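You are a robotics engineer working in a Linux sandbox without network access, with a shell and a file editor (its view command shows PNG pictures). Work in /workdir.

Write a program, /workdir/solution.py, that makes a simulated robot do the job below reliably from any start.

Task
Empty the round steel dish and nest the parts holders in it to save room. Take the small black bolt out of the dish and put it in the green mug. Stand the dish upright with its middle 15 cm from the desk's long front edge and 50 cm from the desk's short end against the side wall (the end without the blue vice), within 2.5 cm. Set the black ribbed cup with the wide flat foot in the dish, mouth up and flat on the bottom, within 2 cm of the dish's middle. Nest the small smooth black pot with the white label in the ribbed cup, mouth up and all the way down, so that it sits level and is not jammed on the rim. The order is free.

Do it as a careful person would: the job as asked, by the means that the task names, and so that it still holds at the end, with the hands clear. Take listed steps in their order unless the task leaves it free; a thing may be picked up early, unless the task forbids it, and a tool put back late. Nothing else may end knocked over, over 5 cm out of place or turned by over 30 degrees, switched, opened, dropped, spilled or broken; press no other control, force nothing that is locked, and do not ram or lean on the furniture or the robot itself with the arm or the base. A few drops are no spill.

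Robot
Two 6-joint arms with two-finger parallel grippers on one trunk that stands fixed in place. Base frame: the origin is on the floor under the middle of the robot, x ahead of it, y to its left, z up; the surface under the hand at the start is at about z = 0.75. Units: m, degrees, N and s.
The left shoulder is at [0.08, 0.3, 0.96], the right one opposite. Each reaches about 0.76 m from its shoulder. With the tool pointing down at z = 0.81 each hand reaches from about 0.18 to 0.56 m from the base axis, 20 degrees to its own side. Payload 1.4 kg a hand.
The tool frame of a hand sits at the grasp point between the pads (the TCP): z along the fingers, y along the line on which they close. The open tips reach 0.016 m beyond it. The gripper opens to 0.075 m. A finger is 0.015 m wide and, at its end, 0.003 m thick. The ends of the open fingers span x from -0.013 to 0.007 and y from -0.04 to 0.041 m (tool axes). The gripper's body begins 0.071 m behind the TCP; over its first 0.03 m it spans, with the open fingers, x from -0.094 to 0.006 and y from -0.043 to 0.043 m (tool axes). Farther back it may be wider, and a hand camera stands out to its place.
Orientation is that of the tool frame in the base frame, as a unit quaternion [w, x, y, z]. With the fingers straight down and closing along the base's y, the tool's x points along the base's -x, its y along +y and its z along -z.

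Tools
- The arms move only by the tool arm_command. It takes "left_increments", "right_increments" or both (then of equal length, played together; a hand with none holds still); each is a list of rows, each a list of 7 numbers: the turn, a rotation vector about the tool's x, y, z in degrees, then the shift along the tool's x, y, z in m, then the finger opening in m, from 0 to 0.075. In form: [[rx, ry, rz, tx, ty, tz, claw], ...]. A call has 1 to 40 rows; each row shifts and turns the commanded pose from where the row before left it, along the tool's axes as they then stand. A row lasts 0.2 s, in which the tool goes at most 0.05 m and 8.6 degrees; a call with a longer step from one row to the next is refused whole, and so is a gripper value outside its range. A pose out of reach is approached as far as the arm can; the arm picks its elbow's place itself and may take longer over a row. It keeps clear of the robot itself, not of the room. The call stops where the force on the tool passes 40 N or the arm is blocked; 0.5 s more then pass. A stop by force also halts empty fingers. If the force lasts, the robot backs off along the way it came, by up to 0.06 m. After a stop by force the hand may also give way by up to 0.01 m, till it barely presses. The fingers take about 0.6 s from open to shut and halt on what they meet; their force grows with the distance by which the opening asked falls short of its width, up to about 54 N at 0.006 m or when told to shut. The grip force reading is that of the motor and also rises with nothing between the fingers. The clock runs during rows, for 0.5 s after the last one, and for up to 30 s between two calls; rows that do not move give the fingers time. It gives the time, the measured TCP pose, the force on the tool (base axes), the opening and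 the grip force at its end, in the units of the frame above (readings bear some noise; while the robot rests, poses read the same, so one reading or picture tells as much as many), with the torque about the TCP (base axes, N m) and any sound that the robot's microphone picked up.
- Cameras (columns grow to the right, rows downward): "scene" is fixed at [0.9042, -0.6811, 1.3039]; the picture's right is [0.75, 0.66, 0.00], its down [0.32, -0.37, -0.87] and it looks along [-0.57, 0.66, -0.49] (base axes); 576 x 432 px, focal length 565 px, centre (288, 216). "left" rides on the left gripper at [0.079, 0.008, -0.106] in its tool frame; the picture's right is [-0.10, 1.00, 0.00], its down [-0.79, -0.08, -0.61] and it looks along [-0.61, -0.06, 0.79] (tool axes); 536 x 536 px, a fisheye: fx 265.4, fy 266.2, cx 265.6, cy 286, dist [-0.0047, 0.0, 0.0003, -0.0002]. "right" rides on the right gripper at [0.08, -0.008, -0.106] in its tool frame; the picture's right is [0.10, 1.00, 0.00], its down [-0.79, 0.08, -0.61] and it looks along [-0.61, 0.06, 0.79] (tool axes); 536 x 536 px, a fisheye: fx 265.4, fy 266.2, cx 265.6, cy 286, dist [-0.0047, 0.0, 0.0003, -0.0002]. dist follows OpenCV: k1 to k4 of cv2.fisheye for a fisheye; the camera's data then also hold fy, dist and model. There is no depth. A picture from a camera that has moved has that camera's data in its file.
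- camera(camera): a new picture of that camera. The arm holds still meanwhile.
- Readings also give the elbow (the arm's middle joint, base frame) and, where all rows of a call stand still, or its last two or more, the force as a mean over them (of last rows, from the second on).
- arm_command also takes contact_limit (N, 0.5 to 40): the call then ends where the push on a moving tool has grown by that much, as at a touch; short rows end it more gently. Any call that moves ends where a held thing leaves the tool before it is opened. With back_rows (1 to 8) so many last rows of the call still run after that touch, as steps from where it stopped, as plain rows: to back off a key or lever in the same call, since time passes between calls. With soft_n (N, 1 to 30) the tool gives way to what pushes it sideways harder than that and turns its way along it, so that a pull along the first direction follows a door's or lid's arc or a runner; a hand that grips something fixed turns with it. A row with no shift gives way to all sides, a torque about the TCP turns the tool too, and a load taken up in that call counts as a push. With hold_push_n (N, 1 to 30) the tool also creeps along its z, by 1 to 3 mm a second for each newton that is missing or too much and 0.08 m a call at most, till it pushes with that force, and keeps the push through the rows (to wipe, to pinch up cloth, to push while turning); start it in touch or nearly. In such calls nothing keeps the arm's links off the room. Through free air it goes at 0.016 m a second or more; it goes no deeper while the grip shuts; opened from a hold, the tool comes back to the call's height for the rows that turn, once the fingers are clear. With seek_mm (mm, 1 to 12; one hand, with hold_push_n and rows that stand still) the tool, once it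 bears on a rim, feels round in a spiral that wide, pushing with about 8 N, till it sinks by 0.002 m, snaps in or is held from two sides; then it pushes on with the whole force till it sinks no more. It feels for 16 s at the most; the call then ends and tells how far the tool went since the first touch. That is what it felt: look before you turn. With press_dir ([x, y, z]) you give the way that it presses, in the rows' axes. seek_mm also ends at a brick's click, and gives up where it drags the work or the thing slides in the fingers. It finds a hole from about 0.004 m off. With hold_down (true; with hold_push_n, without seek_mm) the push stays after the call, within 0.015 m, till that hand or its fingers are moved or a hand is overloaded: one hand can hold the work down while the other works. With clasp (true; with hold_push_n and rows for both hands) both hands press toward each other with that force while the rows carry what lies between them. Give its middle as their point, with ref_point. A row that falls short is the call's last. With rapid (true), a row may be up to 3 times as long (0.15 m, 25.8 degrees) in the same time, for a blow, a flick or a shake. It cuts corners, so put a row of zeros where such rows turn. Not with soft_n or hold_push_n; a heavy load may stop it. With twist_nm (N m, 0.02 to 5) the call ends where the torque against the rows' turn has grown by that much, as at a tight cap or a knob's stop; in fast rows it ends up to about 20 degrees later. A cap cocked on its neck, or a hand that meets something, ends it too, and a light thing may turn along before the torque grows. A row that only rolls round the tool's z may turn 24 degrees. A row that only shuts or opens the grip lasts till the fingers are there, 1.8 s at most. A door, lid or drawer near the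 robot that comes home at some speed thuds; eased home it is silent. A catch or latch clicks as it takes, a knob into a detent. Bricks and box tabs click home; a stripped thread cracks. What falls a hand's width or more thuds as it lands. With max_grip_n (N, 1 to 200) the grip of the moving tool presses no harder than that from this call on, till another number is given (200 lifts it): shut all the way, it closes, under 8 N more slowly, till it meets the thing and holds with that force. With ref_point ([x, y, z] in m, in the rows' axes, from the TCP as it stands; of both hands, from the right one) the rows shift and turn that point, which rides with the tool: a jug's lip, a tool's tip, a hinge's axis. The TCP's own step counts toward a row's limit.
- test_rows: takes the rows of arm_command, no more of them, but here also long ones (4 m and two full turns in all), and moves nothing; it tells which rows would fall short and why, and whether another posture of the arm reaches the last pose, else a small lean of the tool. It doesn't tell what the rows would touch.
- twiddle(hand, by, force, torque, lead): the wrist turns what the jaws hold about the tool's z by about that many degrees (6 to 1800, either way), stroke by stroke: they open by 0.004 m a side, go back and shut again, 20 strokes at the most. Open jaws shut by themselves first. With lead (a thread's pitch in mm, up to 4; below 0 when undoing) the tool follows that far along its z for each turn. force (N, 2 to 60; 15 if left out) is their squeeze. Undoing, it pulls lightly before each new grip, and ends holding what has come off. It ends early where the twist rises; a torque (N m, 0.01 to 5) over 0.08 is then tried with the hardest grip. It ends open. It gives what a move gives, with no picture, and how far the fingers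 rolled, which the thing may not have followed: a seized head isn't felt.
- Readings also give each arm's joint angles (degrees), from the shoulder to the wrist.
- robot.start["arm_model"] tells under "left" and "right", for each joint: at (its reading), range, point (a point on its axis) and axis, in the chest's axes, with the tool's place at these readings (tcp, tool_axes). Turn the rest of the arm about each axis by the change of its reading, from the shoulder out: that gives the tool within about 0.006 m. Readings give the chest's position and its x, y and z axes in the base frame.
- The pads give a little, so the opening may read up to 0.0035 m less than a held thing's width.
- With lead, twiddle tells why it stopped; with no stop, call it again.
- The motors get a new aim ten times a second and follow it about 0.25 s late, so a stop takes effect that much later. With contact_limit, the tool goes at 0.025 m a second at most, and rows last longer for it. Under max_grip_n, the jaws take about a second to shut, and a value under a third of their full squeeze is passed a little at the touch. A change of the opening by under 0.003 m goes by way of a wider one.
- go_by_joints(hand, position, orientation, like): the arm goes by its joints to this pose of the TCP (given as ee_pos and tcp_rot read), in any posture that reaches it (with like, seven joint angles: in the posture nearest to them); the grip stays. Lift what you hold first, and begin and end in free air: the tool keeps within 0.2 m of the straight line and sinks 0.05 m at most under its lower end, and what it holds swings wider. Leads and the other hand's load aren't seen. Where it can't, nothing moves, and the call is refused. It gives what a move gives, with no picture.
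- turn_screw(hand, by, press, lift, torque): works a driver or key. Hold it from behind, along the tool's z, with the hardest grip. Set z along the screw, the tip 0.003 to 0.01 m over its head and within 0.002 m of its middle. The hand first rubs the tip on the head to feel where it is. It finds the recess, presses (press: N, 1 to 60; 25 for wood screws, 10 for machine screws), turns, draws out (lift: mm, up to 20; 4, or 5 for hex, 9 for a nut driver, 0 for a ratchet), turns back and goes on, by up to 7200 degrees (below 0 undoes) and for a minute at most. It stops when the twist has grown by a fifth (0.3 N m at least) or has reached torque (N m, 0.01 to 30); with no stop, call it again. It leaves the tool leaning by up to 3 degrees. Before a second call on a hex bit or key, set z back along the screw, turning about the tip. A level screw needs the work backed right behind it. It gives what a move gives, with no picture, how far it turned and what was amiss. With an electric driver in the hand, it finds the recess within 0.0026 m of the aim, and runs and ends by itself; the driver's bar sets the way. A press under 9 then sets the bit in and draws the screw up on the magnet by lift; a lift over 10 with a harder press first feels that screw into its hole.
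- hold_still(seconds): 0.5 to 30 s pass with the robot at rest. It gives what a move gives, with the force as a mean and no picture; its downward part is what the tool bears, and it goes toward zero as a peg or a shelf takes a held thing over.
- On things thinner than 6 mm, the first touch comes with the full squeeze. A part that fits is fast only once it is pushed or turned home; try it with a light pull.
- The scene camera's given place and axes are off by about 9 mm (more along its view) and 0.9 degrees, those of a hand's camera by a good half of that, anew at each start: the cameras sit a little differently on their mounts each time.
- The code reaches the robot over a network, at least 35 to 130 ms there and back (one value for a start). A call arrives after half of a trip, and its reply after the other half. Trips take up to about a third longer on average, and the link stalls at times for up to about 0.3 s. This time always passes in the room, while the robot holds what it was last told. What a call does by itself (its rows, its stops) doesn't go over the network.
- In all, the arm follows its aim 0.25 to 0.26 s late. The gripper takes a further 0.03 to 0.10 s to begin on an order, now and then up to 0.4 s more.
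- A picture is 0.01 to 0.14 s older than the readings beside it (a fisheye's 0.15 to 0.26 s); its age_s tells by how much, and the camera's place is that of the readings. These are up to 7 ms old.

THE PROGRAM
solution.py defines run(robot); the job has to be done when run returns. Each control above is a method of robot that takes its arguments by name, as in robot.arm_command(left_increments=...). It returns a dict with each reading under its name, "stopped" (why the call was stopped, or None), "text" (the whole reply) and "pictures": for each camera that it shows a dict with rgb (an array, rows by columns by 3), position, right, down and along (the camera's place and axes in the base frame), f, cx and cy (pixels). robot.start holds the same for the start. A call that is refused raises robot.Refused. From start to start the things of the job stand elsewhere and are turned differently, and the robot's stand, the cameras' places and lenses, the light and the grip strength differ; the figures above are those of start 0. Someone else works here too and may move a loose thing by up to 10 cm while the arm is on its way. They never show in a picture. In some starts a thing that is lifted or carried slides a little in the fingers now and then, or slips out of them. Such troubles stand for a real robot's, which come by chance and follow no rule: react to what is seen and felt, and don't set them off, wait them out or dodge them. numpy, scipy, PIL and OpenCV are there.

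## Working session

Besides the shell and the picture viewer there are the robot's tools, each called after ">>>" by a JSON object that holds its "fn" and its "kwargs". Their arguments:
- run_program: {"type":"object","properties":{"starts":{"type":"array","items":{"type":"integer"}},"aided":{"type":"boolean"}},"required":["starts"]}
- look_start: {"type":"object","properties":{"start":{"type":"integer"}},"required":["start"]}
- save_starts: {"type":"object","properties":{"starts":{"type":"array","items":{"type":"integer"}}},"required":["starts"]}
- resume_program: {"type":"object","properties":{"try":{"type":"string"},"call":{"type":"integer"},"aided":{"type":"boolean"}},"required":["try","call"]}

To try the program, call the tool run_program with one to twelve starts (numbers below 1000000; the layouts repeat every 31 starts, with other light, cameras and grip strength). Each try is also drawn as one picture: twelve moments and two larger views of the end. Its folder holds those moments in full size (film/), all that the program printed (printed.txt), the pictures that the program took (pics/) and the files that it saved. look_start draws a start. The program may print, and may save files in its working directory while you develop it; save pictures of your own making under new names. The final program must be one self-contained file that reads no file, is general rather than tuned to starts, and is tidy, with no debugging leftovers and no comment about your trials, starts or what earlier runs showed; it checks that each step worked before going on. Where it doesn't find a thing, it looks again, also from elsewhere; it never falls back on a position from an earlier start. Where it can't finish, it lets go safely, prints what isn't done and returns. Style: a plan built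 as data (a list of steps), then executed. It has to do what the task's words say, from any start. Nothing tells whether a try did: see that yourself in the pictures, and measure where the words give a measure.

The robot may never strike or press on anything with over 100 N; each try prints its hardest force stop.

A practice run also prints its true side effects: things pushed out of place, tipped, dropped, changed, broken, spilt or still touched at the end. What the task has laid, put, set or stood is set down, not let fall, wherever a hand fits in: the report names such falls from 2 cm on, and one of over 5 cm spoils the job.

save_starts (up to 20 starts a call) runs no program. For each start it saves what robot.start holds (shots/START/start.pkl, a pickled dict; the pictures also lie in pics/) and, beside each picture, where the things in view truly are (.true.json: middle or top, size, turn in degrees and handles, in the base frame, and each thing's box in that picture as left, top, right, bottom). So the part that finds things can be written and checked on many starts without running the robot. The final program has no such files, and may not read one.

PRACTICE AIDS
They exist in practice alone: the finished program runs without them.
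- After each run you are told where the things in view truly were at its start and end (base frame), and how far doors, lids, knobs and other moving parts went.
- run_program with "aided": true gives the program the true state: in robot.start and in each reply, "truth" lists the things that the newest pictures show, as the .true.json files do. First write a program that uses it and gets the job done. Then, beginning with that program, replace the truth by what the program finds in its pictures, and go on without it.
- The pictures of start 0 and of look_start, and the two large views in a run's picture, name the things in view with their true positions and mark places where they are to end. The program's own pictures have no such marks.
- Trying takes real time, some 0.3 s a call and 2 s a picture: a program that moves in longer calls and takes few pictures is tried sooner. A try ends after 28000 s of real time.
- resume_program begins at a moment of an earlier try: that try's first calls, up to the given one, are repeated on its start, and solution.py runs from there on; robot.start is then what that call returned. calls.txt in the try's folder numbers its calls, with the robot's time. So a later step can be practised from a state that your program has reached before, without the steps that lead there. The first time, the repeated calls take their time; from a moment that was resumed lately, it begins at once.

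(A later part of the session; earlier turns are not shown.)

>>> {"fn": "run_program", "kwargs": {"starts": [158,160,162,164,166,169,171,172,174,175,177,179]}}

```text
start 158: the program ran to its end; ended at 389 s after 323 calls; force stops 0; side effects: none; picture: runs/057_start158/film.png
truly, at the start (base frame, m): short five-millimetre bolt middle [0.56, -0.041, 0.767], turned -90.0 degrees; mug middle [0.476, -0.192, 0.797], turned 126.0 degrees; steel parts dish middle [0.56, -0.03, 0.771], turned -90.0 degrees; desk front strip top [0.545, -0.5, 0.75], turned -90.0 degrees; ribbed end cap middle [0.599, 0.308, 0.762], turned -113.0 degrees; small black pot middle [0.476, 0.397, 0.767], turned 121.0 degrees; cross screwdriver middle [0.715, -0.45, 0.765], turned -82.0 degrees
truly, at the end (base frame, m): mug middle [0.477, -0.193, 0.797], turned 126.0 degrees; steel parts dish middle [0.569, 0.15, 0.771], turned -70.0 degrees; desk front strip top [0.545, -0.5, 0.75], turned -90.0 degrees; ribbed end cap middle [0.578, 0.154, 0.776], turned -134.0 degrees; small black pot middle [0.578, 0.154, 0.785], turned 97.0 degrees
truly, parts that move: controller power button slides from 0 (shut) to 2 (open) mm: -0 at the start, -0 to -0 on the way, -0 at the end
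Setback while trying to nest the pot in the cup: the pot is not where it was
All done.

start 160: the program ran to its end; ended at 716 s after 395 calls; force stops 0; side effects: none; picture: runs/057_start160/film.png
truly, at the start (base frame, m): short five-millimetre bolt middle [0.51, -0.141, 0.767], turned -90.0 degrees; mug middle [0.47, -0.382, 0.797], turned 67.0 degrees; steel parts dish middle [0.51, -0.13, 0.771], turned -90.0 degrees; desk front strip top [0.495, -0.6, 0.75], turned -90.0 degrees; ribbed end cap middle [0.613, 0.328, 0.762], turned -47.0 degrees; small black pot middle [0.481, 0.228, 0.767], turned -56.0 degrees; vented controller lid middle [0.709, -0.122, 0.784], turned -61.0 degrees; cross screwdriver middle [0.665, -0.55, 0.765], turned -82.0 degrees; black controller box middle [0.716, -0.119, 0.766], turned -69.0 degrees
truly, at the end (base frame, m): short five-millimetre bolt middle [0.514, -0.082, 0.767], turned 159.0 degrees; mug middle [0.47, -0.382, 0.797], turned 67.0 degrees; steel parts dish middle [0.51, -0.13, 0.771], turned -90.0 degrees; desk front strip top [0.495, -0.6, 0.75], turned -90.0 degrees; ribbed end cap middle [0.613, 0.328, 0.762], turned -47.0 degrees; small black pot middle [0.481, 0.228, 0.767], turned -56.0 degrees
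truly, parts that move: controller power button slides from 0 (shut) to 2 (open) mm: -0 at the start, -0 to -0 on the way, -0 at the end
Setback while trying to put the bolt in the mug: the right arm was stopped: stopped in row 3 (right hand): the held thing left the tool; the commanded pose is now the measured one
Setback while trying to put the bolt in the mug: no hand can move the bolt from where it is
Setback while trying to put the bolt in the mug: no hand can move the bolt from where it is
Setback while trying to put the bolt in the mug: no hand can move the bolt from where it is
Setback while trying to put the bolt in the mug: no hand can move the bolt from where it is
Setback while trying to put the bolt in the mug: no hand can move the bolt from where it is
Setback while trying to put the bolt in the mug: no hand can move the bolt from where it is
Setback while trying to put the bolt in the mug: no hand can move the bolt from where it is
Not done: see where the bolt is
Not done: put the bolt in the mug
Not done: clear the dish's spot
Not done: stand the dish on its spot
Not done: set the ribbed cup in the dish
Not done: nest the pot in the cup

start 162: the program ran to its end; ended at 294 s after 264 calls; force stops 0; side effects: none; picture: runs/057_start162/film.png
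truly, at the start (base frame, m): short five-millimetre bolt middle [0.51, -0.091, 0.767], turned -90.0 degrees; mug middle [0.558, -0.238, 0.797], turned -20.0 degrees; steel parts dish middle [0.51, -0.08, 0.771], turned -90.0 degrees; desk front strip top [0.495, -0.55, 0.75], turned -90.0 degrees; ribbed end cap middle [0.447, 0.382, 0.762], turned 117.0 degrees; small black pot middle [0.407, 0.252, 0.767], turned 98.0 degrees; cross screwdriver middle [0.665, -0.5, 0.765], turned -82.0 degrees; vented controller lid middle [0.709, -0.072, 0.784], turned -61.0 degrees; black controller box middle [0.716, -0.069, 0.766], turned -69.0 degrees; yellow bolt middle [0.665, -0.64, 0.768], turned -78.0 degrees; yellow nut middle [0.665, -0.64, 0.764], turned -78.0 degrees
truly, at the end (base frame, m): mug middle [0.558, -0.238, 0.797], turned -20.0 degrees; steel parts dish middle [0.518, 0.101, 0.771], turned -70.0 degrees; desk front strip top [0.495, -0.55, 0.75], turned -90.0 degrees; ribbed end cap middle [0.517, 0.1, 0.776], turned 77.0 degrees; small black pot middle [0.517, 0.1, 0.785], turned 78.0 degrees
truly, parts that move: controller power button slides from 0 (shut) to 2 (open) mm: -0 at the start, -0 to -0 on the way, -0 at the end
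All done.

start 164: the program ran to its end; ended at 347 s after 288 calls; force stops 0; side effects: none; picture: runs/057_start164/film.png
truly, at the start (base frame, m): short five-millimetre bolt middle [0.46, -0.091, 0.767], turned -90.0 degrees; mug middle [0.48, -0.323, 0.797], turned -61.0 degrees; steel parts dish middle [0.46, -0.08, 0.771], turned -90.0 degrees; desk front strip top [0.445, -0.55, 0.75], turned -90.0 degrees; ribbed end cap middle [0.441, 0.354, 0.762], turned 137.0 degrees; small black pot middle [0.354, 0.254, 0.767], turned -93.0 degrees; cross screwdriver middle [0.615, -0.5, 0.765], turned -82.0 degrees; vented controller lid middle [0.659, -0.072, 0.784], turned -61.0 degrees; black controller box middle [0.666, -0.069, 0.766], turned -69.0 degrees; yellow bolt middle [0.615, -0.64, 0.768], turned -78.0 degrees; yellow nut middle [0.615, -0.64, 0.764], turned -78.0 degrees
truly, at the end (base frame, m): mug middle [0.48, -0.323, 0.797], turned -61.0 degrees; steel parts dish middle [0.468, 0.101, 0.771], turned -70.0 degrees; desk front strip top [0.445, -0.55, 0.75], turned -90.0 degrees; ribbed end cap middle [0.473, 0.102, 0.776], turned 106.0 degrees; small black pot middle [0.473, 0.102, 0.785], turned -100.0 degrees; medium eight-millimetre bolt middle [0.608, 0.223, 0.755], turned -80.0 degrees; cross screwdriver middle [0.615, -0.5, 0.765], turned -82.0 degrees; long eight-millimetre bolt middle [0.601, 0.513, 0.755], turned -100.0 degrees
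truly, parts that move: controller power button slides from 0 (shut) to 2 (open) mm: -0 at the start, -0 to -0 on the way, -0 at the end
All done.

start 166: the program ran to its end; ended at 301 s after 274 calls; force stops 0; side effects: none; picture: runs/057_start166/film.png
truly, at the start (base frame, m): short five-millimetre bolt middle [0.46, -0.091, 0.767], turned -90.0 degrees; mug middle [0.462, -0.327, 0.797], turned -1.0 degrees; steel parts dish middle [0.46, -0.08, 0.771], turned -90.0 degrees; desk front strip top [0.445, -0.55, 0.75], turned -90.0 degrees; ribbed end cap middle [0.509, 0.362, 0.762], turned -89.0 degrees; small black pot middle [0.398, 0.278, 0.767], turned 32.0 degrees; medium eight-millimetre bolt middle [0.608, 0.223, 0.755], turned -80.0 degrees; cross screwdriver middle [0.615, -0.5, 0.765], turned -82.0 degrees; long eight-millimetre bolt middle [0.601, 0.513, 0.755], turned -100.0 degrees; short eight-millimetre bolt middle [0.666, 0.499, 0.755], turned -60.0 degrees; vented controller lid middle [0.659, -0.072, 0.784], turned -61.0 degrees; black controller box middle [0.666, -0.069, 0.766], turned -69.0 degrees; black controller box cord middle [0.767, 0.178, 0.764]; yellow bolt middle [0.615, -0.64, 0.768], turned -78.0 degrees; yellow nut middle [0.615, -0.64, 0.764], turned -78.0 degrees; long six-millimetre bolt middle [0.745, 0.113, 0.754], turned 110.0 degrees
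truly, at the end (base frame, m): mug middle [0.462, -0.327, 0.797], turned -1.0 degrees; steel parts dish middle [0.475, 0.089, 0.771], turned -76.0 degrees; desk front strip top [0.445, -0.55, 0.75], turned -90.0 degrees; ribbed end cap middle [0.475, 0.091, 0.776], turned -118.0 degrees; small black pot middle [0.475, 0.091, 0.785], turned 11.0 degrees; medium eight-millimetre bolt middle [0.608, 0.223, 0.755], turned -80.0 degrees; cross screwdriver middle [0.615, -0.5, 0.765], turned -82.0 degrees; long eight-millimetre bolt middle [0.601, 0.513, 0.755], turned -100.0 degrees
truly, parts that move: controller power button slides from 0 (shut) to 2 (open) mm: -0 at the start, -0 to -0 on the way, -0 at the end
All done.

start 169: the program ran to its end; ended at 347 s after 292 calls; force stops 0; side effects: none; picture: runs/057_start169/film.png
truly, at the start (base frame, m): short five-millimetre bolt middle [0.51, -0.091, 0.767], turned -90.0 degrees; mug middle [0.502, -0.409, 0.797], turned -62.0 degrees; steel parts dish middle [0.51, -0.08, 0.771], turned -90.0 degrees; desk front strip top [0.495, -0.55, 0.75], turned -90.0 degrees; ribbed end cap middle [0.498, 0.394, 0.762], turned 46.0 degrees; small black pot middle [0.397, 0.266, 0.767], turned 0.0 degrees; medium eight-millimetre bolt middle [0.658, 0.223, 0.755], turned -80.0 degrees; cross screwdriver middle [0.665, -0.5, 0.765], turned -82.0 degrees; long eight-millimetre bolt middle [0.651, 0.513, 0.755], turned -100.0 degrees; short eight-millimetre bolt middle [0.716, 0.499, 0.755], turned -60.0 degrees; vented controller lid middle [0.709, -0.072, 0.784], turned -61.0 degrees; black controller box middle [0.716, -0.069, 0.766], turned -69.0 degrees; yellow bolt middle [0.665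, -0.64, 0.768], turned -78.0 degrees; yellow nut middle [0.665, -0.64, 0.764], turned -78.0 degrees
truly, at the end (base frame, m): mug middle [0.502, -0.409, 0.797], turned -62.0 degrees; steel parts dish middle [0.522, 0.098, 0.771], turned -76.0 degrees; desk front strip top [0.495, -0.55, 0.75], turned -90.0 degrees; ribbed end cap middle [0.525, 0.097, 0.776], turned -7.0 degrees; small black pot middle [0.525, 0.097, 0.785], turned -33.0 degrees
truly, parts that move: controller power button slides from 0 (shut) to 2 (open) mm: -0 at the start, -0 to -0 on the way, -0 at the end
All done.

start 171: the program ran to its end; ended at 299 s after 270 calls; force stops 0; side effects: none; picture: runs/057_start171/film.png
truly, at the start (base frame, m): short five-millimetre bolt middle [0.51, -0.091, 0.767], turned -90.0 degrees; mug middle [0.523, -0.277, 0.797], turned 33.0 degrees; steel parts dish middle [0.51, -0.08, 0.771], turned -90.0 degrees; desk front strip top [0.495, -0.55, 0.75], turned -90.0 degrees; ribbed end cap middle [0.586, 0.383, 0.762], turned 5.0 degrees; small black pot middle [0.546, 0.27, 0.767], turned 146.0 degrees; cross screwdriver middle [0.665, -0.5, 0.765], turned -82.0 degrees; vented controller lid middle [0.709, -0.072, 0.784], turned -61.0 degrees; black controller box middle [0.716, -0.069, 0.766], turned -69.0 degrees; yellow bolt middle [0.665, -0.64, 0.768], turned -78.0 degrees; yellow nut middle [0.665, -0.64, 0.764], turned -78.0 degrees
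truly, at the end (base frame, m): mug middle [0.523, -0.278, 0.797], turned 33.0 degrees; steel parts dish middle [0.521, 0.099, 0.771], turned -68.0 degrees; desk front strip top [0.495, -0.55, 0.75], turned -90.0 degrees; ribbed end cap middle [0.521, 0.1, 0.776], turned -29.0 degrees; small black pot middle [0.521, 0.1, 0.785], turned 125.0 degrees
truly, parts that move: controller power button slides from 0 (shut) to 2 (open) mm: -0 at the start, -0 to -0 on the way, -0 at the end
All done.

start 172: the program ran to its end; ended at 356 s after 281 calls; force stops 0; side effects: none; picture: runs/057_start172/film.png
truly, at the start (base frame, m): short five-millimetre bolt middle [0.46, -0.041, 0.767], turned -90.0 degrees; mug middle [0.438, -0.275, 0.797], turned -68.0 degrees; steel parts dish middle [0.46, -0.03, 0.771], turned -90.0 degrees; desk front strip top [0.445, -0.5, 0.75], turned -90.0 degrees; ribbed end cap middle [0.554, 0.367, 0.762], turned 69.0 degrees; small black pot middle [0.421, 0.398, 0.767], turned 94.0 degrees; cross screwdriver middle [0.615, -0.45, 0.765], turned -82.0 degrees; yellow bolt middle [0.615, -0.59, 0.768], turned -78.0 degrees; yellow nut middle [0.615, -0.59, 0.764], turned -78.0 degrees; vented controller lid middle [0.659, -0.022, 0.784], turned -61.0 degrees; black controller box middle [0.666, -0.019, 0.766], turned -69.0 degrees; medium spanner middle [0.73, -0.52, 0.754], turned -28.0 degrees; medium eight-millimetre bolt middle [0.608, 0.273, 0.755], turned -80.0 degrees; big silver bolt middle [0.65, -0.65, 0.771], turned -78.0 degrees; big silver nut middle [0.65, -0.65, 0.765], turned -78.0 degrees
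truly, at the end (base frame, m): mug middle [0.438, -0.275, 0.797], turned -68.0 degrees; steel parts dish middle [0.474, 0.148, 0.771], turned -67.0 degrees; desk front strip top [0.445, -0.5, 0.75], turned -90.0 degrees; ribbed end cap middle [0.481, 0.148, 0.776], turned 41.0 degrees; small black pot middle [0.481, 0.148, 0.785], turned 41.0 degrees; medium eight-millimetre bolt middle [0.608, 0.273, 0.755], turned -80.0 degrees; cross screwdriver middle [0.615, -0.45, 0.765], turned -82.0 degrees
truly, parts that move: controller power button slides from 0 (shut) to 2 (open) mm: -0 at the start, -0 to -0 on the way, -0 at the end
All done.

start 174: the program ran to its end; ended at 300 s after 267 calls; force stops 0; side effects: none; picture: runs/057_start174/film.png
truly, at the start (base frame, m): short five-millimetre bolt middle [0.51, -0.091, 0.767], turned -90.0 degrees; mug middle [0.518, -0.294, 0.797], turned 177.0 degrees; steel parts dish middle [0.51, -0.08, 0.771], turned -90.0 degrees; desk front strip top [0.495, -0.55, 0.75], turned -90.0 degrees; ribbed end cap middle [0.521, 0.356, 0.762], turned -169.0 degrees; small black pot middle [0.41, 0.325, 0.767], turned 56.0 degrees; cross screwdriver middle [0.665, -0.5, 0.765], turned -82.0 degrees; vented controller lid middle [0.709, -0.072, 0.784], turned -61.0 degrees; black controller box middle [0.716, -0.069, 0.766], turned -69.0 degrees; yellow bolt middle [0.665, -0.64, 0.768], turned -78.0 degrees; yellow nut middle [0.665, -0.64, 0.764], turned -78.0 degrees
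truly, at the end (base frame, m): mug middle [0.518, -0.294, 0.797], turned 178.0 degrees; steel parts dish middle [0.522, 0.101, 0.771], turned -72.0 degrees; desk front strip top [0.495, -0.55, 0.75], turned -90.0 degrees; ribbed end cap middle [0.524, 0.098, 0.776], turned 155.0 degrees; small black pot middle [0.524, 0.098, 0.785], turned 27.0 degrees
truly, parts that move: controller power button slides from 0 (shut) to 2 (open) mm: -0 at the start, -0 to -0 on the way, -0 at the end
All done.

start 175: the program ran to its end; ended at 325 s after 289 calls; force stops 0; side effects: none; picture: runs/057_start175/film.png
truly, at the start (base frame, m): short five-millimetre bolt middle [0.56, -0.091, 0.767], turned -90.0 degrees; mug middle [0.582, -0.369, 0.797], turned 24.0 degrees; steel parts dish middle [0.56, -0.08, 0.771], turned -90.0 degrees; desk front strip top [0.545, -0.55, 0.75], turned -90.0 degrees; ribbed end cap middle [0.589, 0.375, 0.762], turned -75.0 degrees; small black pot middle [0.451, 0.35, 0.767], turned -118.0 degrees; medium eight-millimetre bolt middle [0.708, 0.223, 0.755], turned -80.0 degrees; cross screwdriver middle [0.715, -0.5, 0.765], turned -82.0 degrees; long eight-millimetre bolt middle [0.701, 0.513, 0.755], turned -100.0 degrees; vented controller lid middle [0.759, -0.072, 0.784], turned -61.0 degrees; short eight-millimetre bolt middle [0.766, 0.499, 0.755], turned -60.0 degrees; black controller box middle [0.766, -0.069, 0.766], turned -69.0 degrees
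truly, at the end (base frame, m): mug middle [0.582, -0.369, 0.797], turned 24.0 degrees; steel parts dish middle [0.568, 0.1, 0.771], turned -71.0 degrees; desk front strip top [0.545, -0.55, 0.75], turned -90.0 degrees; ribbed end cap middle [0.567, 0.102, 0.776], turned -96.0 degrees; small black pot middle [0.567, 0.102, 0.785], turned -148.0 degrees
truly, parts that move: controller power button slides from 0 (shut) to 2 (open) mm: -0 at the start, -0 to -0 on the way, -0 at the end
All done.

start 177: the program ran to its end; ended at 298 s after 262 calls; force stops 0; side effects: none; picture: runs/057_start177/film.png
truly, at the start (base frame, m): short five-millimetre bolt middle [0.46, -0.141, 0.767], turned -90.0 degrees; mug middle [0.489, -0.408, 0.797], turned -134.0 degrees; steel parts dish middle [0.46, -0.13, 0.771], turned -90.0 degrees; desk front strip top [0.445, -0.6, 0.75], turned -90.0 degrees; ribbed end cap middle [0.52, 0.344, 0.762], turned 79.0 degrees; small black pot middle [0.398, 0.28, 0.767], turned 78.0 degrees; vented controller lid middle [0.659, -0.122, 0.784], turned -61.0 degrees; black controller box middle [0.666, -0.119, 0.766], turned -69.0 degrees; cross screwdriver middle [0.615, -0.55, 0.765], turned -82.0 degrees
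truly, at the end (base frame, m): mug middle [0.488, -0.408, 0.797], turned -134.0 degrees; steel parts dish middle [0.47, 0.046, 0.771], turned -69.0 degrees; desk front strip top [0.445, -0.6, 0.75], turned -90.0 degrees; ribbed end cap middle [0.472, 0.048, 0.776], turned 48.0 degrees; small black pot middle [0.472, 0.048, 0.785], turned 48.0 degrees; long eight-millimetre bolt middle [0.601, 0.463, 0.755], turned -100.0 degrees; medium eight-millimetre bolt middle [0.608, 0.173, 0.755], turned -80.0 degrees
truly, parts that move: controller power button slides from 0 (shut) to 2 (open) mm: -0 at the start, -0 to -0 on the way, -0 at the end
All done.

start 179: the program ran to its end; ended at 321 s after 286 calls; force stops 0; side effects: none; picture: runs/057_start179/film.png
truly, at the start (base frame, m): short five-millimetre bolt middle [0.56, -0.091, 0.767], turned -90.0 degrees; mug middle [0.478, -0.281, 0.797], turned 111.0 degrees; steel parts dish middle [0.56, -0.08, 0.771], turned -90.0 degrees; desk front strip top [0.545, -0.55, 0.75], turned -90.0 degrees; ribbed end cap middle [0.603, 0.321, 0.762], turned -143.0 degrees; small black pot middle [0.501, 0.35, 0.767], turned 141.0 degrees; medium eight-millimetre bolt middle [0.708, 0.223, 0.755], turned -80.0 degrees; cross screwdriver middle [0.715, -0.5, 0.765], turned -82.0 degrees; long eight-millimetre bolt middle [0.701, 0.513, 0.755], turned -100.0 degrees; short eight-millimetre bolt middle [0.766, 0.499, 0.755], turned -60.0 degrees; vented controller lid middle [0.759, -0.072, 0.784], turned -61.0 degrees; black controller box middle [0.766, -0.069, 0.766], turned -69.0 degrees
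truly, at the end (base frame, m): mug middle [0.478, -0.281, 0.797], turned 111.0 degrees; steel parts dish middle [0.572, 0.098, 0.771], turned -74.0 degrees; desk front strip top [0.545, -0.55, 0.75], turned -90.0 degrees; ribbed end cap middle [0.57, 0.101, 0.776], turned -162.0 degrees; small black pot middle [0.57, 0.101, 0.785], turned 121.0 degrees
truly, parts that move: controller power button slides from 0 (shut) to 2 (open) mm: -0 at the start, -0 to -0 on the way, -0 at the end
Setback while trying to nest the pot in the cup: the pot is not where it was
All done.
```

```bash
cd /workdir; cat dev/mugs.py; echo ------; cat dev/judge.py
```

```text
import sys,glob,json,os,cv2,numpy as np
tiles=[]
for d in sys.argv[2:]:
    best=None
    for f in sorted(glob.glob(d+'/pics/*.png'),key=lambda f:int(os.path.basename(f).split('_')[0])):
        if 'scene' in f or os.path.basename(f).startswith('000'): continue
        c=json.load(open(f[:-4]+'.json')); im=cv2.imread(f); b,g,r=np.moveaxis(cv2.GaussianBlur(im,(0,0),1).astype(float),2,0)
        m=(150*(g-np.maximum(r,b))/(g+15)>9)&(g>25)
        n,l,s,cen=cv2.connectedComponentsWithStats(cv2.dilate(m.astype(np.uint8),np.ones((15,15))))
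        if n<2: continue
        k=1+s[1:,4].argmax()
        if s[k,4]<1500: continue
        u,v=s[k,0]+s[k,2]/2,s[k,1]+s[k,3]/2
        x,y=(u-c['cx'])/c['f'],(v-c['cy'])/c['fy'];a=np.hypot(x,y)
        ray=np.sin(a)*(x*np.array(c['right'])+y*np.array(c['down']))/a+np.cos(a)*np.array(c['along'])
        ang=np.degrees(np.arccos(-ray[2]))
        z=c['position'][2]
        if 0.94<z<1.03 and ang<24:
            sc=ang
            if best is None or sc<best[0]+6: best=(sc,f,u,v,im)
    t=np.zeros((320,320,3),np.uint8)
    if best:
        _,f,u,v,im=best
        t=cv2.resize(cv2.getRectSubPix(im,(170,170),(u,v)),(320,320),interpolation=cv2.INTER_CUBIC)
        t=(255*(t/255)**0.7).astype(np.uint8)
        cv2.putText(t,os.path.basename(f)[:-4],(5,310),0,0.5,(0,0,255),1)
    cv2.putText(t,d.split('/')[-1],(5,18),0,0.6,(0,0,255),2)
    tiles.append(t)
while len(tiles)%4: tiles.append(tiles[0]*0)
cv2.imwrite(sys.argv[1],np.vstack([np.hstack(tiles[i:i+4]) for i in range(0,len(tiles),4)]))
------
# judge pasted end truths: n dishx dishy cupx cupy cupz potz
from h import *
for line in sys.stdin:
    n,dx,dy,cx,cy,cz,px,py,pz=map(float,line.split()); G=truth(int(n))['goal']
    print(int(n),'dish %.0f cup %.0f pot %.0f dz %.0f'%(1000*np.hypot(dx-G[0],dy-G[1]),1000*np.hypot(cx-dx,cy-dy),1000*np.hypot(cx-px,cy-py),1000*(pz-cz)))
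```

```bash
cd /workdir; python3 dev/mugs.py /tmp/mugs57.png $(ls -d runs/057_start* | grep -v 160); cd dev; printf '%s\n' "158 .569 .15 .578 .154 .776 .578 .154 .785" "162 .518 .101 .517 .1 .776 .517 .1 .785" "164 .468 .101 .473 .102 .776 .473 .102 .785" "166 .475 .089 .475 .091 .776 .475 .091 .785" "169 .522 .098 .525 .097 .776 .525 .097 .785" "171 .521 .099 .521 .1 .776 .521 .1 .785" "172 .474 .148 .481 .148 .776 .481 .148 .785" "174 .522 .101 .524 .098 .776 .524 .098 .785" "175 .568 .1 .567 .102 .776 .567 .102 .785" "177 .47 .046 .472 .048 .776 .472 .048 .785" "179 .572 .098 .57 .101 .776 .57 .101 .785" | python3 judge.py; cat h.py; cat build.sh; cat log_tail.py; cat r_tail.py
```

```text
158 dish 1 cup 10 pot 0 dz 9
162 dish 2 cup 1 pot 0 dz 9
164 dish 2 cup 5 pot 0 dz 9
166 dish 12 cup 2 pot 0 dz 9
169 dish 3 cup 3 pot 0 dz 9
171 dish 1 cup 1 pot 0 dz 9
172 dish 4 cup 7 pot 0 dz 9
174 dish 2 cup 4 pot 0 dz 9
175 dish 2 cup 2 pot 0 dz 9
177 dish 4 cup 3 pot 0 dz 9
179 dish 3 cup 4 pot 0 dz 9
import sys,pickle,json,glob,time; sys.path.insert(0,'/workdir/dev')
from sol import *
np.set_printoptions(precision=1,suppress=True,linewidth=220)
NAMES={'mug':'mug','steel parts dish':'dish','ribbed end cap':'cup','small black pot':'pot','short five-millimetre bolt':'bolt','desk front strip':'strip','black controller box':'box'}
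def truth(n):
    T={}
    for f in glob.glob(f'/workdir/shots/{n%31}/pics/*.true.json')+glob.glob(f'/workdir/shots/{n%31+31}/pics/*.true.json'):
        for t in json.load(open(f))['things']:
            if t['name'] in NAMES: T[NAMES[t['name']]]=t
    P={k:np.array([*t['centre'][:2],t['foot_top_z'][0]]) for k,t in T.items() if 'centre' in t}
    if 'mug' in T:
        h=np.array(T['mug']['handles'][0])-P['mug']; h[2]=0; P['mug']=P['mug']-0.019*unit(h); P['handle']=unit(h)
    a=T['dish']['yaw']+90; P['inward']=heading(a); P['goal']=P['dish']+0.01*heading(a)+0.18*heading(a+90); P['boltyaw']=T['bolt']['yaw'] if 'bolt' in T else None
    return P
class Fake:
    def __init__(s,start): s.start=start
def load(f):
    st,log=pickle.load(open(f,'rb')); R=Fake(st); arms={h:Arm(R,h) for h in('left','right')}; shots=[]
    for h,c,r in log:
        if h=='scene': continue
        a=arms[h]; a.reading=r; shots.append(Shot(a,r['pictures'][h],*a.read_pose(),a.width))
    return st,arms,shots
def overlay(v,name,foot,half,size=380,img=None,axes=np.eye(3),g=0.6):
    sh=SHAPES[name]; u=v.project(foot+UP*sh.height/2); k=size/(2*half)
    M=np.array([[k,0,size/2-k*u[0]],[0,k,size/2-k*u[1]]])
    src=(255*(v.rgb[:,:,::-1]/255)**g).astype('u1') if img is None else cv2.cvtColor(img.clip(0,255).astype('u1'),cv2.COLOR_GRAY2BGR)
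    im=cv2.warpAffine(src,M,(size,size),flags=cv2.INTER_CUBIC)
    m=cv2.warpAffine(v.mask,M,(size,size)); im[m<.5]=im[m<.5]*0.8+np.array([0,0,40])
    for q in v.ring_points(sh.rings,foot,axes)[1]@M[:,:2].T+M[:,2]: cv2.circle(im,(int(round(q[0])),int(round(q[1]))),1,(0,0,255) if name=='mug' else (0,255,0),-1)
    return im
def montage(ims,cols,f='dev/m1.png'):
    ims=list(ims)
    while len(ims)%cols: ims.append(ims[0]*0)
    cv2.imwrite(f,np.vstack([np.hstack(ims[i:i+cols]) for i in range(0,len(ims),cols)]))
def quick(f,n):
    st,arms,shots=load(f); T=truth(n)
    for h,a in arms.items():
        S=[s for s in shots if s.arm is a and s.opening>0.07]; calibrate_mount(a,S); y=calibrate_wrist(a,S[:6])
        a.wrist_error[2]+=np.radians(wrap((np.degrees(y)-bearing(T['inward']))*4)/4)
    return arms,shots,T
COL=[(0,0,255),(0,160,0),(255,0,0),(0,160,200),(200,0,200),(200,160,0),(0,0,0),(120,120,120)]*3
def plot(curves,w=600,h=190):
    im=np.full((h,w,3),255,'u1')
    if not curves: return im
    lo=min(c.min() for _,c in curves);hi=max(c.max() for _,c in curves)
    for k in range(13): cv2.line(im,(k*w//12,0),(k*w//12,h),(225,225,225) if k!=6 else (120,120,120),1)
    for i,c in curves: cv2.polylines(im,[np.c_[np.linspace(0,w,len(c)),h-5-(c-lo)/(hi-lo)*(h-10)].astype('i4')],False,COL[i],1,cv2.LINE_AA)
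    cv2.putText(im,'%.0f..%.0f'%(lo,hi),(3,14),0,.5,(0,0,0),1); cv2.rectangle(im,(0,0),(w-1,h-1),(0,0,0)); return im
def views_of(run,idx=None):
    st,log=pickle.load(open(run+'/log.pkl','rb')); out={}
    last={h:r['cal'] for h,c,r in log}
    for i,(h,c,r) in enumerate(log):
        if idx is not None and i not in idx: continue
        a=Arm(Fake(st),h); a.reading=r; a.wrist_error,a.camera_place=last[h] if 'survey' in r['where'] else r['cal']
        v=View(Shot(a,r['pictures'][h],*a.read_pose(),a.width)); v.r=r; v.arm=a; v.load=r['load']; v.bare=v.mask.copy()
        if r['load']: tip,ax=a.pose(); v.hide(tip+(r['load'][1]@ax.T if len(r['load'][1])!=48 else ax@r['load'][2]+hull_of(r['load'][0])))
        v.T={NAMES[t['name']]:np.array([*t['centre'][:2],t['foot_top_z'][0]]) for t in r.get('truth',[]) if t['name'] in NAMES and 'centre' in t}
        v.tilt={NAMES[t['name']]:t.get('tilt') for t in r.get('truth',[]) if t['name'] in NAMES}
        out[i]=v
    return out
#!/bin/bash
cd /workdir/dev; cat p[1-9]_*.py > sol.py; cat sol.py log_tail.py > ../solution.py


import pickle as _pickle, sys as _sys, copy as _copy
class _Logged:
    def __init__(s, robot):
        s._r, s.start, s.Refused, s.log, s.last, s.calls = robot, robot.start, robot.Refused, [], robot.start, []
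    def __getattr__(s, name):
        def call(**k):
            r = getattr(s._r, name)(**k)
            f, where, arm = _sys._getframe(1), [], None
            while f and f.f_code.co_name != 'run':
                where.append(f.f_code.co_name)
                if isinstance(f.f_locals.get('self'), Arm): arm = f.f_locals['self']
                f = f.f_back
            where = '/'.join(w for w in where[::-1] if w not in ('command', 'follow', 'go', 'snap'))
            state = dict(where=where, side=arm and arm.side, cal=arm and (arm.wrist_error.copy(), arm.camera_place.copy()), load=arm and arm.load and (arm.load.name, arm.load_points(), arm.load.foot))
            if name == 'camera': s.log.append((k['camera'], len(s.calls), {**s.last, **r, **state, 'things': _copy.deepcopy(JOB.bench.things), 'spot': JOB.bench.spot if JOB.end_found() else 0 * UP}))
            elif 'time' in r: s.last = r
            s.calls.append((name, k, {**{a: b for a, b in r.items() if a not in ('pictures',)}, **state}))
            return r
        return call
_run, _init = run, Job.__init__
def _i(self, robot):
    global JOB
    JOB = self; _init(self, robot)
Job.__init__ = _i
def run(robot):
    LOG = _Logged(robot)
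    try: _run(LOG)
    finally:
        _pickle.dump((robot.start, LOG.log), open('log.pkl', 'wb')); _pickle.dump(LOG.calls, open('calls.pkl', 'wb'))
_print = print
def print(*a):
    s = ' '.join(map(str, a))
    open('trace.txt', 'a').write(s + '\n')
    if s[0].isupper(): _print(s.replace('Setback while trying to ', '')[:150])

_attempt = attempt
def attempt(job, what, action, *arguments):
    t = _attempt(job, what, action, *arguments)
    if t is not None and not isinstance(t, Setback):
        import traceback; _print('CRASH', ''.join(traceback.format_exception(t))[-900:])
    return t

# dev only: go on from a resumed moment with what the logged run knew
import types as _types
_run2 = run
def run(robot):
    run_, pic = RESUME
    st, log = _pickle.load(open('/workdir/' + run_ + '/log.pkl', 'rb'))
    now = dict(robot.start); robot.start = {**st, **{k: v for k, v in now.items() if k not in ('pictures', 'arm_model')}}
    i0 = Job.__init__
    def i(self, rb):
        rb.start = st; i0(self, rb); arms = {a.side: a for a in self.arms}; shots = []
        for h, c, r in log:
            if 'survey' in r['where']:
                a = arms[h]; a.reading = r; shots.append(Shot(a, r['pictures'][h], *a.read_pose(), a.width))
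        self.bench.read_survey(shots); r = log[pic][2]
        self.bench.end = r['spot'] @ self.bench.along + FROM_END; self.bench.front = r['spot'] @ self.bench.inward - FROM_FRONT
        self.bench.surveyed_dish = None; self.bench.things = dict(r['things']); self.bolt_hint = self.bench.floor('mug')
        for a in self.arms: a.reading = now; a.opening = OPEN
        self.busy = arms[log[pic][0]]
    Job.__init__ = i
    _run2(robot)
```

```bash
cd /workdir; sed -n 264,556p solution.py
```

```text
    def grip(self, opening, rows=2):
        self.opening = opening
        self.command(np.zeros((rows, 6)))

    def snap(self):
        """A picture with the readings that belong to it, once the arm has stopped swinging."""
        self.wait(0.7)
        picture = self.robot.camera(camera=self.side)["pictures"][self.side]
        return Shot(self, picture, *self.read_pose(), self.width)


Shot = namedtuple("Shot", "arm picture tcp axes opening")
# A held thing: its foot from the fingertips and points on it from its foot (both in tool axes), and what lies in it.
Load = namedtuple("Load", "name foot body contents stance")


GREY, SHADE, GREEN, WARMTH = range(4)
# A circular edge of a round thing: which part of it shows, in which layer of the picture,
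# and whether that layer rises outward (1), falls (-1) or may do either (0).
Ring = namedtuple("Ring", "radius z shows layer sign")
# A round thing: the least slope that counts as one of its edges, and the least quality of a true fit.
Shape = namedtuple("Shape", "radius height contrast quality rings")
CUP_OUTLINE = [Ring(0.0291, 0.024, "outline", SHADE, 1), Ring(0.0353, 0.0037, "outline", SHADE, 1)]
SHAPES = {
    "mug": Shape(0.040, 0.095, 3, 0.45, [Ring(0.0375, 0.095, "whole", GREY, 0), Ring(0.0378, 0.094, "near", GREEN, 1),
                                         Ring(0.0375, 0.0076, "near", GREEN, -1)]),
    "dish": Shape(0.075, 0.042, 3, 0.5, [Ring(0.074, 0.042, "whole", GREY, 0), Ring(0.062, 0.014, "inside", GREY, 0)]),
    "cup": Shape(0.036, 0.024, 5, 0.55, [*CUP_OUTLINE, Ring(0.0274, 0.024, "lip", SHADE, 1)]),
    "pot": Shape(0.028, 0.035, 5, 0.55, [Ring(0.0279, 0.035, "outline", SHADE, 1), Ring(0.0272, 0.035, "lip", SHADE, 1),
                                         Ring(0.0247, 0.0055, "near", SHADE, 1)]),
}
# The pot standing level in the cup, with its foot at each of these heights above the cup's.
SEATS = {f"nest {mm}": mm / 1000 for mm in range(1, 13)}
NESTS = ("nest 4", "nest 9")  # on the cup's floor, and bound just above it
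for key, seat in SEATS.items():
    mouth = [ring._replace(z=ring.z + seat) for ring in SHAPES["pot"].rings[:2]]
    SHAPES[key] = Shape(0.036, mouth[0].z, 5, 0.5, mouth + CUP_OUTLINE)
BLEED = 0.9  # by how many pixels a black thing's edges seem drawn in, in the SHADE layer
ROUND = ("mug", "dish", "cup", "pot")
# A thing drawn onto a picture: how well its edges show, how well those of its weakest circle do,
# and what share and what length of them is in view.
Fit = namedtuple("Fit", "name foot quality weakest seen length")


def merit(fit):
    return (fit.quality + fit.weakest / 2 - 0.4) * fit.length * (fit.seen > 0.4)


def sample(image, uv):
    flat = uv.astype(np.float32).reshape(uv.shape[0], -1, 2)
    out = cv2.remap(image, flat[..., 0], flat[..., 1], cv2.INTER_LINEAR)
    return out.reshape(uv.shape[:-1] + image.shape[2:])


def fisheye(picture, rays):
    """The pixels of rays that are given in the camera's axes."""
    r = np.hypot(rays[..., 0], rays[..., 1]) + 1e-12
    angle = np.arctan2(r, rays[..., 2])
    scale = angle * np.polyval([*picture["dist"][::-1], 1], angle * angle) / r
    return np.stack([picture["cx"] + picture["f"] * scale * rays[..., 0],
                     picture["cy"] + picture["fy"] * scale * rays[..., 1]], -1)


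def circle(radius, z=0.0, count=24):
    return radius * heading(np.arange(count) * 360 / count) + UP * z


def hull_of(name):
    """Points all round a thing, from its foot."""
    if name not in SHAPES:
        return circle(radius_of(name))
    shape = SHAPES[name]
    return np.vstack([circle(0.8 * shape.radius), *(circle(ring.radius + 0.001, ring.z) for ring in shape.rings)])


def radius_of(name):
    return SHAPES[name].radius if name in SHAPES else 0.014


def square(reach, cell):
    line = np.arange(-round(reach / cell), round(reach / cell) + 1) * cell
    x, y = np.meshgrid(line, line)
    return np.stack([x, y, 0 * x], -1)


class View:
    """A hand camera's picture, placed in the room, with the hand itself masked."""

    def __init__(self, shot):
        self.shot, arm = shot, shot.arm
        self.tool = arm.true_axes(shot.tcp, shot.axes)
        self.place, self.axes = shot.tcp + self.tool @ arm.camera_place, self.tool @ arm.camera_axes
        self.rgb = shot.picture["rgb"].astype(np.float32)
        self.grey = cv2.GaussianBlur(self.rgb.mean(2), (0, 0), 0.6)
        red, green, blue = np.moveaxis(cv2.GaussianBlur(self.rgb, (0, 0), 0.8), 2, 0)
        greenness = np.clip(150 * (green - np.maximum(red, blue)) / (green + 15), 0, 40)
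        self.layers = np.dstack([self.grey, 40 * np.log(self.grey + 10), greenness, 100 * (red - blue) / (red + blue + 15)])
        v, u = np.indices(self.grey.shape)
        lit = np.hypot(u - shot.picture["cx"], v - shot.picture["cy"]) < 1.06 * shot.picture["f"]
        self.mask = np.pad(lit[5:-5, 5:-5], 5).astype(np.float32)
        parts = [box_corners((0.007, -0.094), (-0.05, 0.05), (-0.056, -0.095)),
                 box_corners((-0.012, -0.075), (-0.033, 0.033), (-0.09, -0.2))]
        for side in (-1, 1):
            sections = finger_sections(shot.opening, side)
            parts += [np.vstack(pair) for pair in zip(sections, sections[1:])]
        for part in parts:
            self.hide(shot.tcp + ((part[:, None] + part) / 2).reshape(-1, 3) @ self.tool.T)

    def project(self, points):
        return fisheye(self.shot.picture, (points - self.place) @ self.axes)

    def hide(self, points):
        outline = cv2.convexHull(self.project(points).round().astype(np.int32))
        cv2.fillConvexPoly(self.mask, outline, 0)
        cv2.polylines(self.mask, [outline], True, 0, 5)

    def hide_round(self, name, foot):
        shape = SHAPES[name]
        self.hide(foot + np.vstack([circle(shape.radius + 0.002, z) for z in (0, shape.height)]))

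    def ring_peaks(self, name, around, reach, count=6):
        """The places near a point where the picture best shows a thing's circles."""
        shape, cell = SHAPES[name], 0.002
        grid = around + square(reach + shape.radius, cell)
        votes = 0
        for ring in shape.rings:
            uv = self.project(grid + UP * ring.z)
            dy, dx = np.gradient(cv2.GaussianBlur(sample(self.layers, uv)[..., ring.layer], (0, 0), 1.0))
            slope = (dx + 1j * dy) / np.sqrt(dx ** 2 + dy ** 2 + shape.contrast ** 2 / 4) * (sample(self.mask, uv) > 0.99)
            offset = square(ring.radius + 0.005, cell) @ [-1, -1j, 0]
            band = np.exp(-0.5 * ((abs(offset) - ring.radius) / 0.002) ** 2)
            power = 1 if ring.sign else 2
            kernel = (ring.sign or 1) * band / band.sum() * np.exp(-1j * power * np.angle(offset))
            votes = votes + fftconvolve(slope ** power, kernel, "same").real
        votes[apart(grid, around) > reach] = 0
        peaks = (votes == cv2.dilate(votes, np.ones((5, 5) if self.close_to(name) else (15, 15)))) & (votes > 0.2)
        return grid[peaks][np.argsort(-votes[peaks])[:count]]

    def ring_points(self, rings, foot, axes):
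        """The points of a thing's circles that should show.

        Returns their offsets, pixels, outward normals and kinds (circle, layer, sign), and the share that is not masked.
        """
        eye = (self.place - foot) @ axes

        def radius_at(points, z):
            return apart(eye + (points - eye) * (z - eye[2]) / (points[:, 2:] - eye[2]), 0)

        rows, discs = [], [(ring.radius - 1e-4, ring.z) for ring in rings]
        discs += [(min(discs)[0], z) for z in np.linspace(0.004, rings[0].z, 6)]
        for number, ring in enumerate(rings):
            p = circle(ring.radius, ring.z, 72)
            if ring.shows == "outline":
                p = p[np.all([radius_at(p, z) > radius for radius, z in discs], 0)]
            elif ring.shows == "inside":
                p = p[radius_at(p, rings[0].z) < rings[0].radius - 0.003]
            elif ring.shows in ("near", "lip"):
                p = p[(p[:, :2] * unit((eye - p)[:, :2])).sum(1) > 0.2 * ring.radius]
            rows += [[*point, number, ring.layer, ring.sign] for point in p]
        points, kinds = np.hsplit(np.array(rows), [3])
        uv = self.project(foot + points @ axes.T)
        along = unit(self.project(foot + (points + 0.01 * np.cross(UP, points)) @ axes.T) - uv)
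        free = sample(self.mask, uv) > 0.99
        return points[free] @ axes.T, uv[free], along[free, ::-1] * [-1, 1], kinds[free].astype(int), free.mean()

    def fit_round(self, name, foot, axes=np.eye(3), height_doubt=0.008):
        """Draws a thing's circles onto the picture's edges, starting from a guess of its foot."""
        shape, guess = SHAPES[name], foot
        for reach in (7, 5, 3, 2, 2):
            points, uv, normal, kinds, seen = self.ring_points(shape.rings, foot, axes)
            if len(points) < 12:
                return Fit(name, foot, 0.0, 0.0, 0.0, 0.0)
            expected = uv - normal * BLEED * (kinds[:, 1:2] == SHADE)
            shift, strength = edges_near(self.layers, expected, normal, *kinds.T[1:], reach)
            weight = strength ** 2 / (strength ** 2 + shape.contrast ** 2)
            nudged = self.project(foot + points + 1e-4 * np.eye(3)[:, None])
            jacobian = ((nudged - uv) * normal).sum(2).T / 1e-4
            prior, step = np.diag([100, 100, height_doubt ** -2]), np.zeros(3)
            for scale in (reach, reach / 2, reach / 3, reach / 3):
                weighted = jacobian.T * weight / (1 + ((shift - jacobian @ step) / scale) ** 2) ** 2 / 8
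                step = np.linalg.solve(weighted @ jacobian + prior, weighted @ shift + prior @ (guess - foot))
            foot = foot + step
        slack = 0.5 + 0.1 / np.linalg.norm(foot - self.place)
        backing = weight * np.exp(-0.5 * ((shift - jacobian @ step) / slack) ** 2)
        circles = [backing[kinds[:, 0] == number] for number, ring in enumerate(shape.rings) if ring.shows != "lip"]
        weakest = min((part.mean() for part in circles if len(part) > 15), default=0)
        return Fit(name, foot, backing.mean(), weakest, seen, apart(points, 0).sum() * 2 * np.pi / 72)

    def fit_askew(self, name, foot):
        """The foot under a thing's top if the picture shows the thing near this place and clearly tilted; or None."""
        rise, level, tilted = UP * SHAPES[name].height, [], []
        for swing in square(20, 5).reshape(-1, 3):
            axes = turn(np.radians(swing))
            fit = self.fit_round(name, foot + rise - axes @ rise, axes)
            (level if np.linalg.norm(swing) < 6 else tilted).append(fit._replace(foot=fit.foot + axes @ rise - rise))
        level, tilted = (max(fits, key=lambda fit: fit.quality) for fits in (level, tilted))
        clear = tilted.seen > 0.6 and tilted.quality > max(level.quality + 0.09, SHAPES[name].quality)
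        return tilted.foot if clear else None

    def shows_seated(self, foot):
        """Whether the pot, with its foot near this point, is right down on the cup's floor; None if that is not clear."""
        top = foot + UP * SHAPES["pot"].height
        fit = max((self.best_fit(name, top, foot[2] - SEATS[name]) for name in NESTS), key=lambda fit: fit.quality)
        top = fit.foot + UP * SHAPES[fit.name].height
        tops = [self.slide(top, top[2] + dz) for dz in (-0.003, 0, 0.003)]
        quality = [max(self.fit_round(name, top - UP * SHAPES[name].height).quality for top in tops) for name in SEATS]
        seat = list(SEATS.values())[gaussian_filter1d(quality, 1).argmax()]
        return None if max(quality) < 0.5 or 0.0055 < seat < 0.0075 else seat < 0.0055

    def slide(self, point, z):
        """The point at another height that shows at the same pixel."""
        return self.place + (point - self.place) * (z - self.place[2]) / (point[2] - self.place[2])

    def best_fit(self, name, top, support):
        """The best fit of a thing whose top shows where this point does."""
        height = SHAPES[name].height
        errors = (-0.012, -0.006, 0, 0.006, 0.012) if self.close_to(name) else (-0.006, 0, 0.006)
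        return max((self.fit_round(name, self.slide(top, support + height + dz) - UP * height) for dz in errors), key=merit)

    def close_to(self, name):
        """Whether the camera is so low over a thing that the arm's own error in height matters."""
        return self.place[2] < DESK + SHAPES[name].height + 0.22

    def find_round(self, name, around, reach, support, rivals=()):
        """The true fits near a point of a thing, and of its rivals in the same places.

        support gives the height that a thing would stand at.
        """
        shape, guesses, fits = SHAPES[name], [around], []
        for dz in (0, -0.01, 0.01) if self.close_to(name) else (0,):
            peaks = self.ring_peaks(name, around + UP * (support(name, around) + dz - around[2]), reach)
            guesses += [self.slide(peak, support(name, peak) + dz) for peak in peaks]
        for fit in sorted((self.fit_round(name, guess) for guess in guesses), key=merit, reverse=True)[:8]:
            new = all(apart(fit.foot, other.foot) > 0.004 for other in fits)
            if new and fit.quality > 0.6 * shape.quality and fit.seen > 0.4:
                top = fit.foot + UP * shape.height
                fits += [fit, *(self.best_fit(other, top, support(other, fit.foot)) for other in {name, *rivals})]
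        return [fit for fit in fits if self.is_true(fit)]

    def is_true(self, fit):
        if fit.quality < SHAPES[fit.name].quality or fit.seen < 0.45:
            return False
        return self.shows_green(fit.foot) if fit.name == "mug" else fit.name in ("dish", "pot") or fit.weakest > 0.28

    def overlap(self, one, other):
        """Whether two fits are drawn onto the same part of the picture."""
        a, b = (fit.foot + UP * SHAPES[fit.name].height for fit in (one, other))
        return apart(self.slide(a, b[2]), b) < 0.035

    def shows_green(self, foot):
        """Whether the wall that a mug at this place turns to the camera is green."""
        side = bearing(self.place - foot) + np.arange(-40, 41, 10)
        uv = self.project(foot + 0.039 * heading(side) + np.array([0.03, 0.05, 0.07])[:, None, None] * UP)
        return np.mean((sample(self.layers[..., GREEN], uv) > 5) & (sample(self.mask, uv) > 0.99)) > 0.3

    def handle_votes(self, foot):
        """For every 10 degrees round the mug: how much speaks for its handle being there."""
        body = np.zeros_like(self.mask)
        hull = self.project(foot + np.vstack([circle(0.042), circle(0.042, SHAPES["mug"].height)]))
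        cv2.fillConvexPoly(body, cv2.convexHull(hull.astype(np.int32)), 1)
        uv = self.project(foot + np.array([circle(r, z, 36) for r, z in ((0.06, 0.077), (0.071, 0.058), (0.062, 0.035))]))
        green = sample(cv2.dilate(self.layers[..., GREEN], np.ones((3, 3))), uv) > 8
        return (np.where(green, 1, -1) * sample(self.mask * (1 - body), uv)).sum(0)

    def find_bolt(self, around, reach, last_seen=None):
        """The darkest bolt-sized bar near a point, at that point's height: how much darker it is, its middle and its yaw.

        A bar counts for more near where the bolt was last seen.
        """
        cell = 0.0008
        grid, patch = around + square(reach + 0.02, cell), square(0.02, cell)
        uv = self.project(grid)
        shade = sample(self.layers[..., SHADE], uv)
        hidden = cv2.dilate((sample(self.mask, uv) < 0.99).astype(np.uint8), np.ones((15, 15))) > 0
        weight, bars = ~hidden * (apart(grid, around) <= reach), []
        if last_seen is not None:
            weight = weight * (1 + 0.7 * np.exp(-(apart(grid, last_seen) / 0.015) ** 2))
        for yaw in range(0, 180, 6):
            along, across = patch @ heading(yaw), patch @ heading(yaw + 90)

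            def mean(x, y, half_length, half_width):
                box = (abs(along - x) < half_length) & (abs(across - y) < half_width)
                return cv2.filter2D(shade, -1, box / box.sum())

            bar = mean(0, 0, 0.012, 0.0012)
            sides = [mean(0, y, 0.009, 0.0012) for y in (-0.0062, 0.0062)]
            ends = [mean(x, 0, 0.0015, 0.002) for x in (-0.0175, 0.0175)]
            contrast = weight * (np.min(sides + ends, 0) - bar)
            best = np.unravel_index(contrast.argmax(), contrast.shape)
            bars.append((contrast[best], grid[best], yaw))
        return max(bars, key=lambda bar: bar[0])
```

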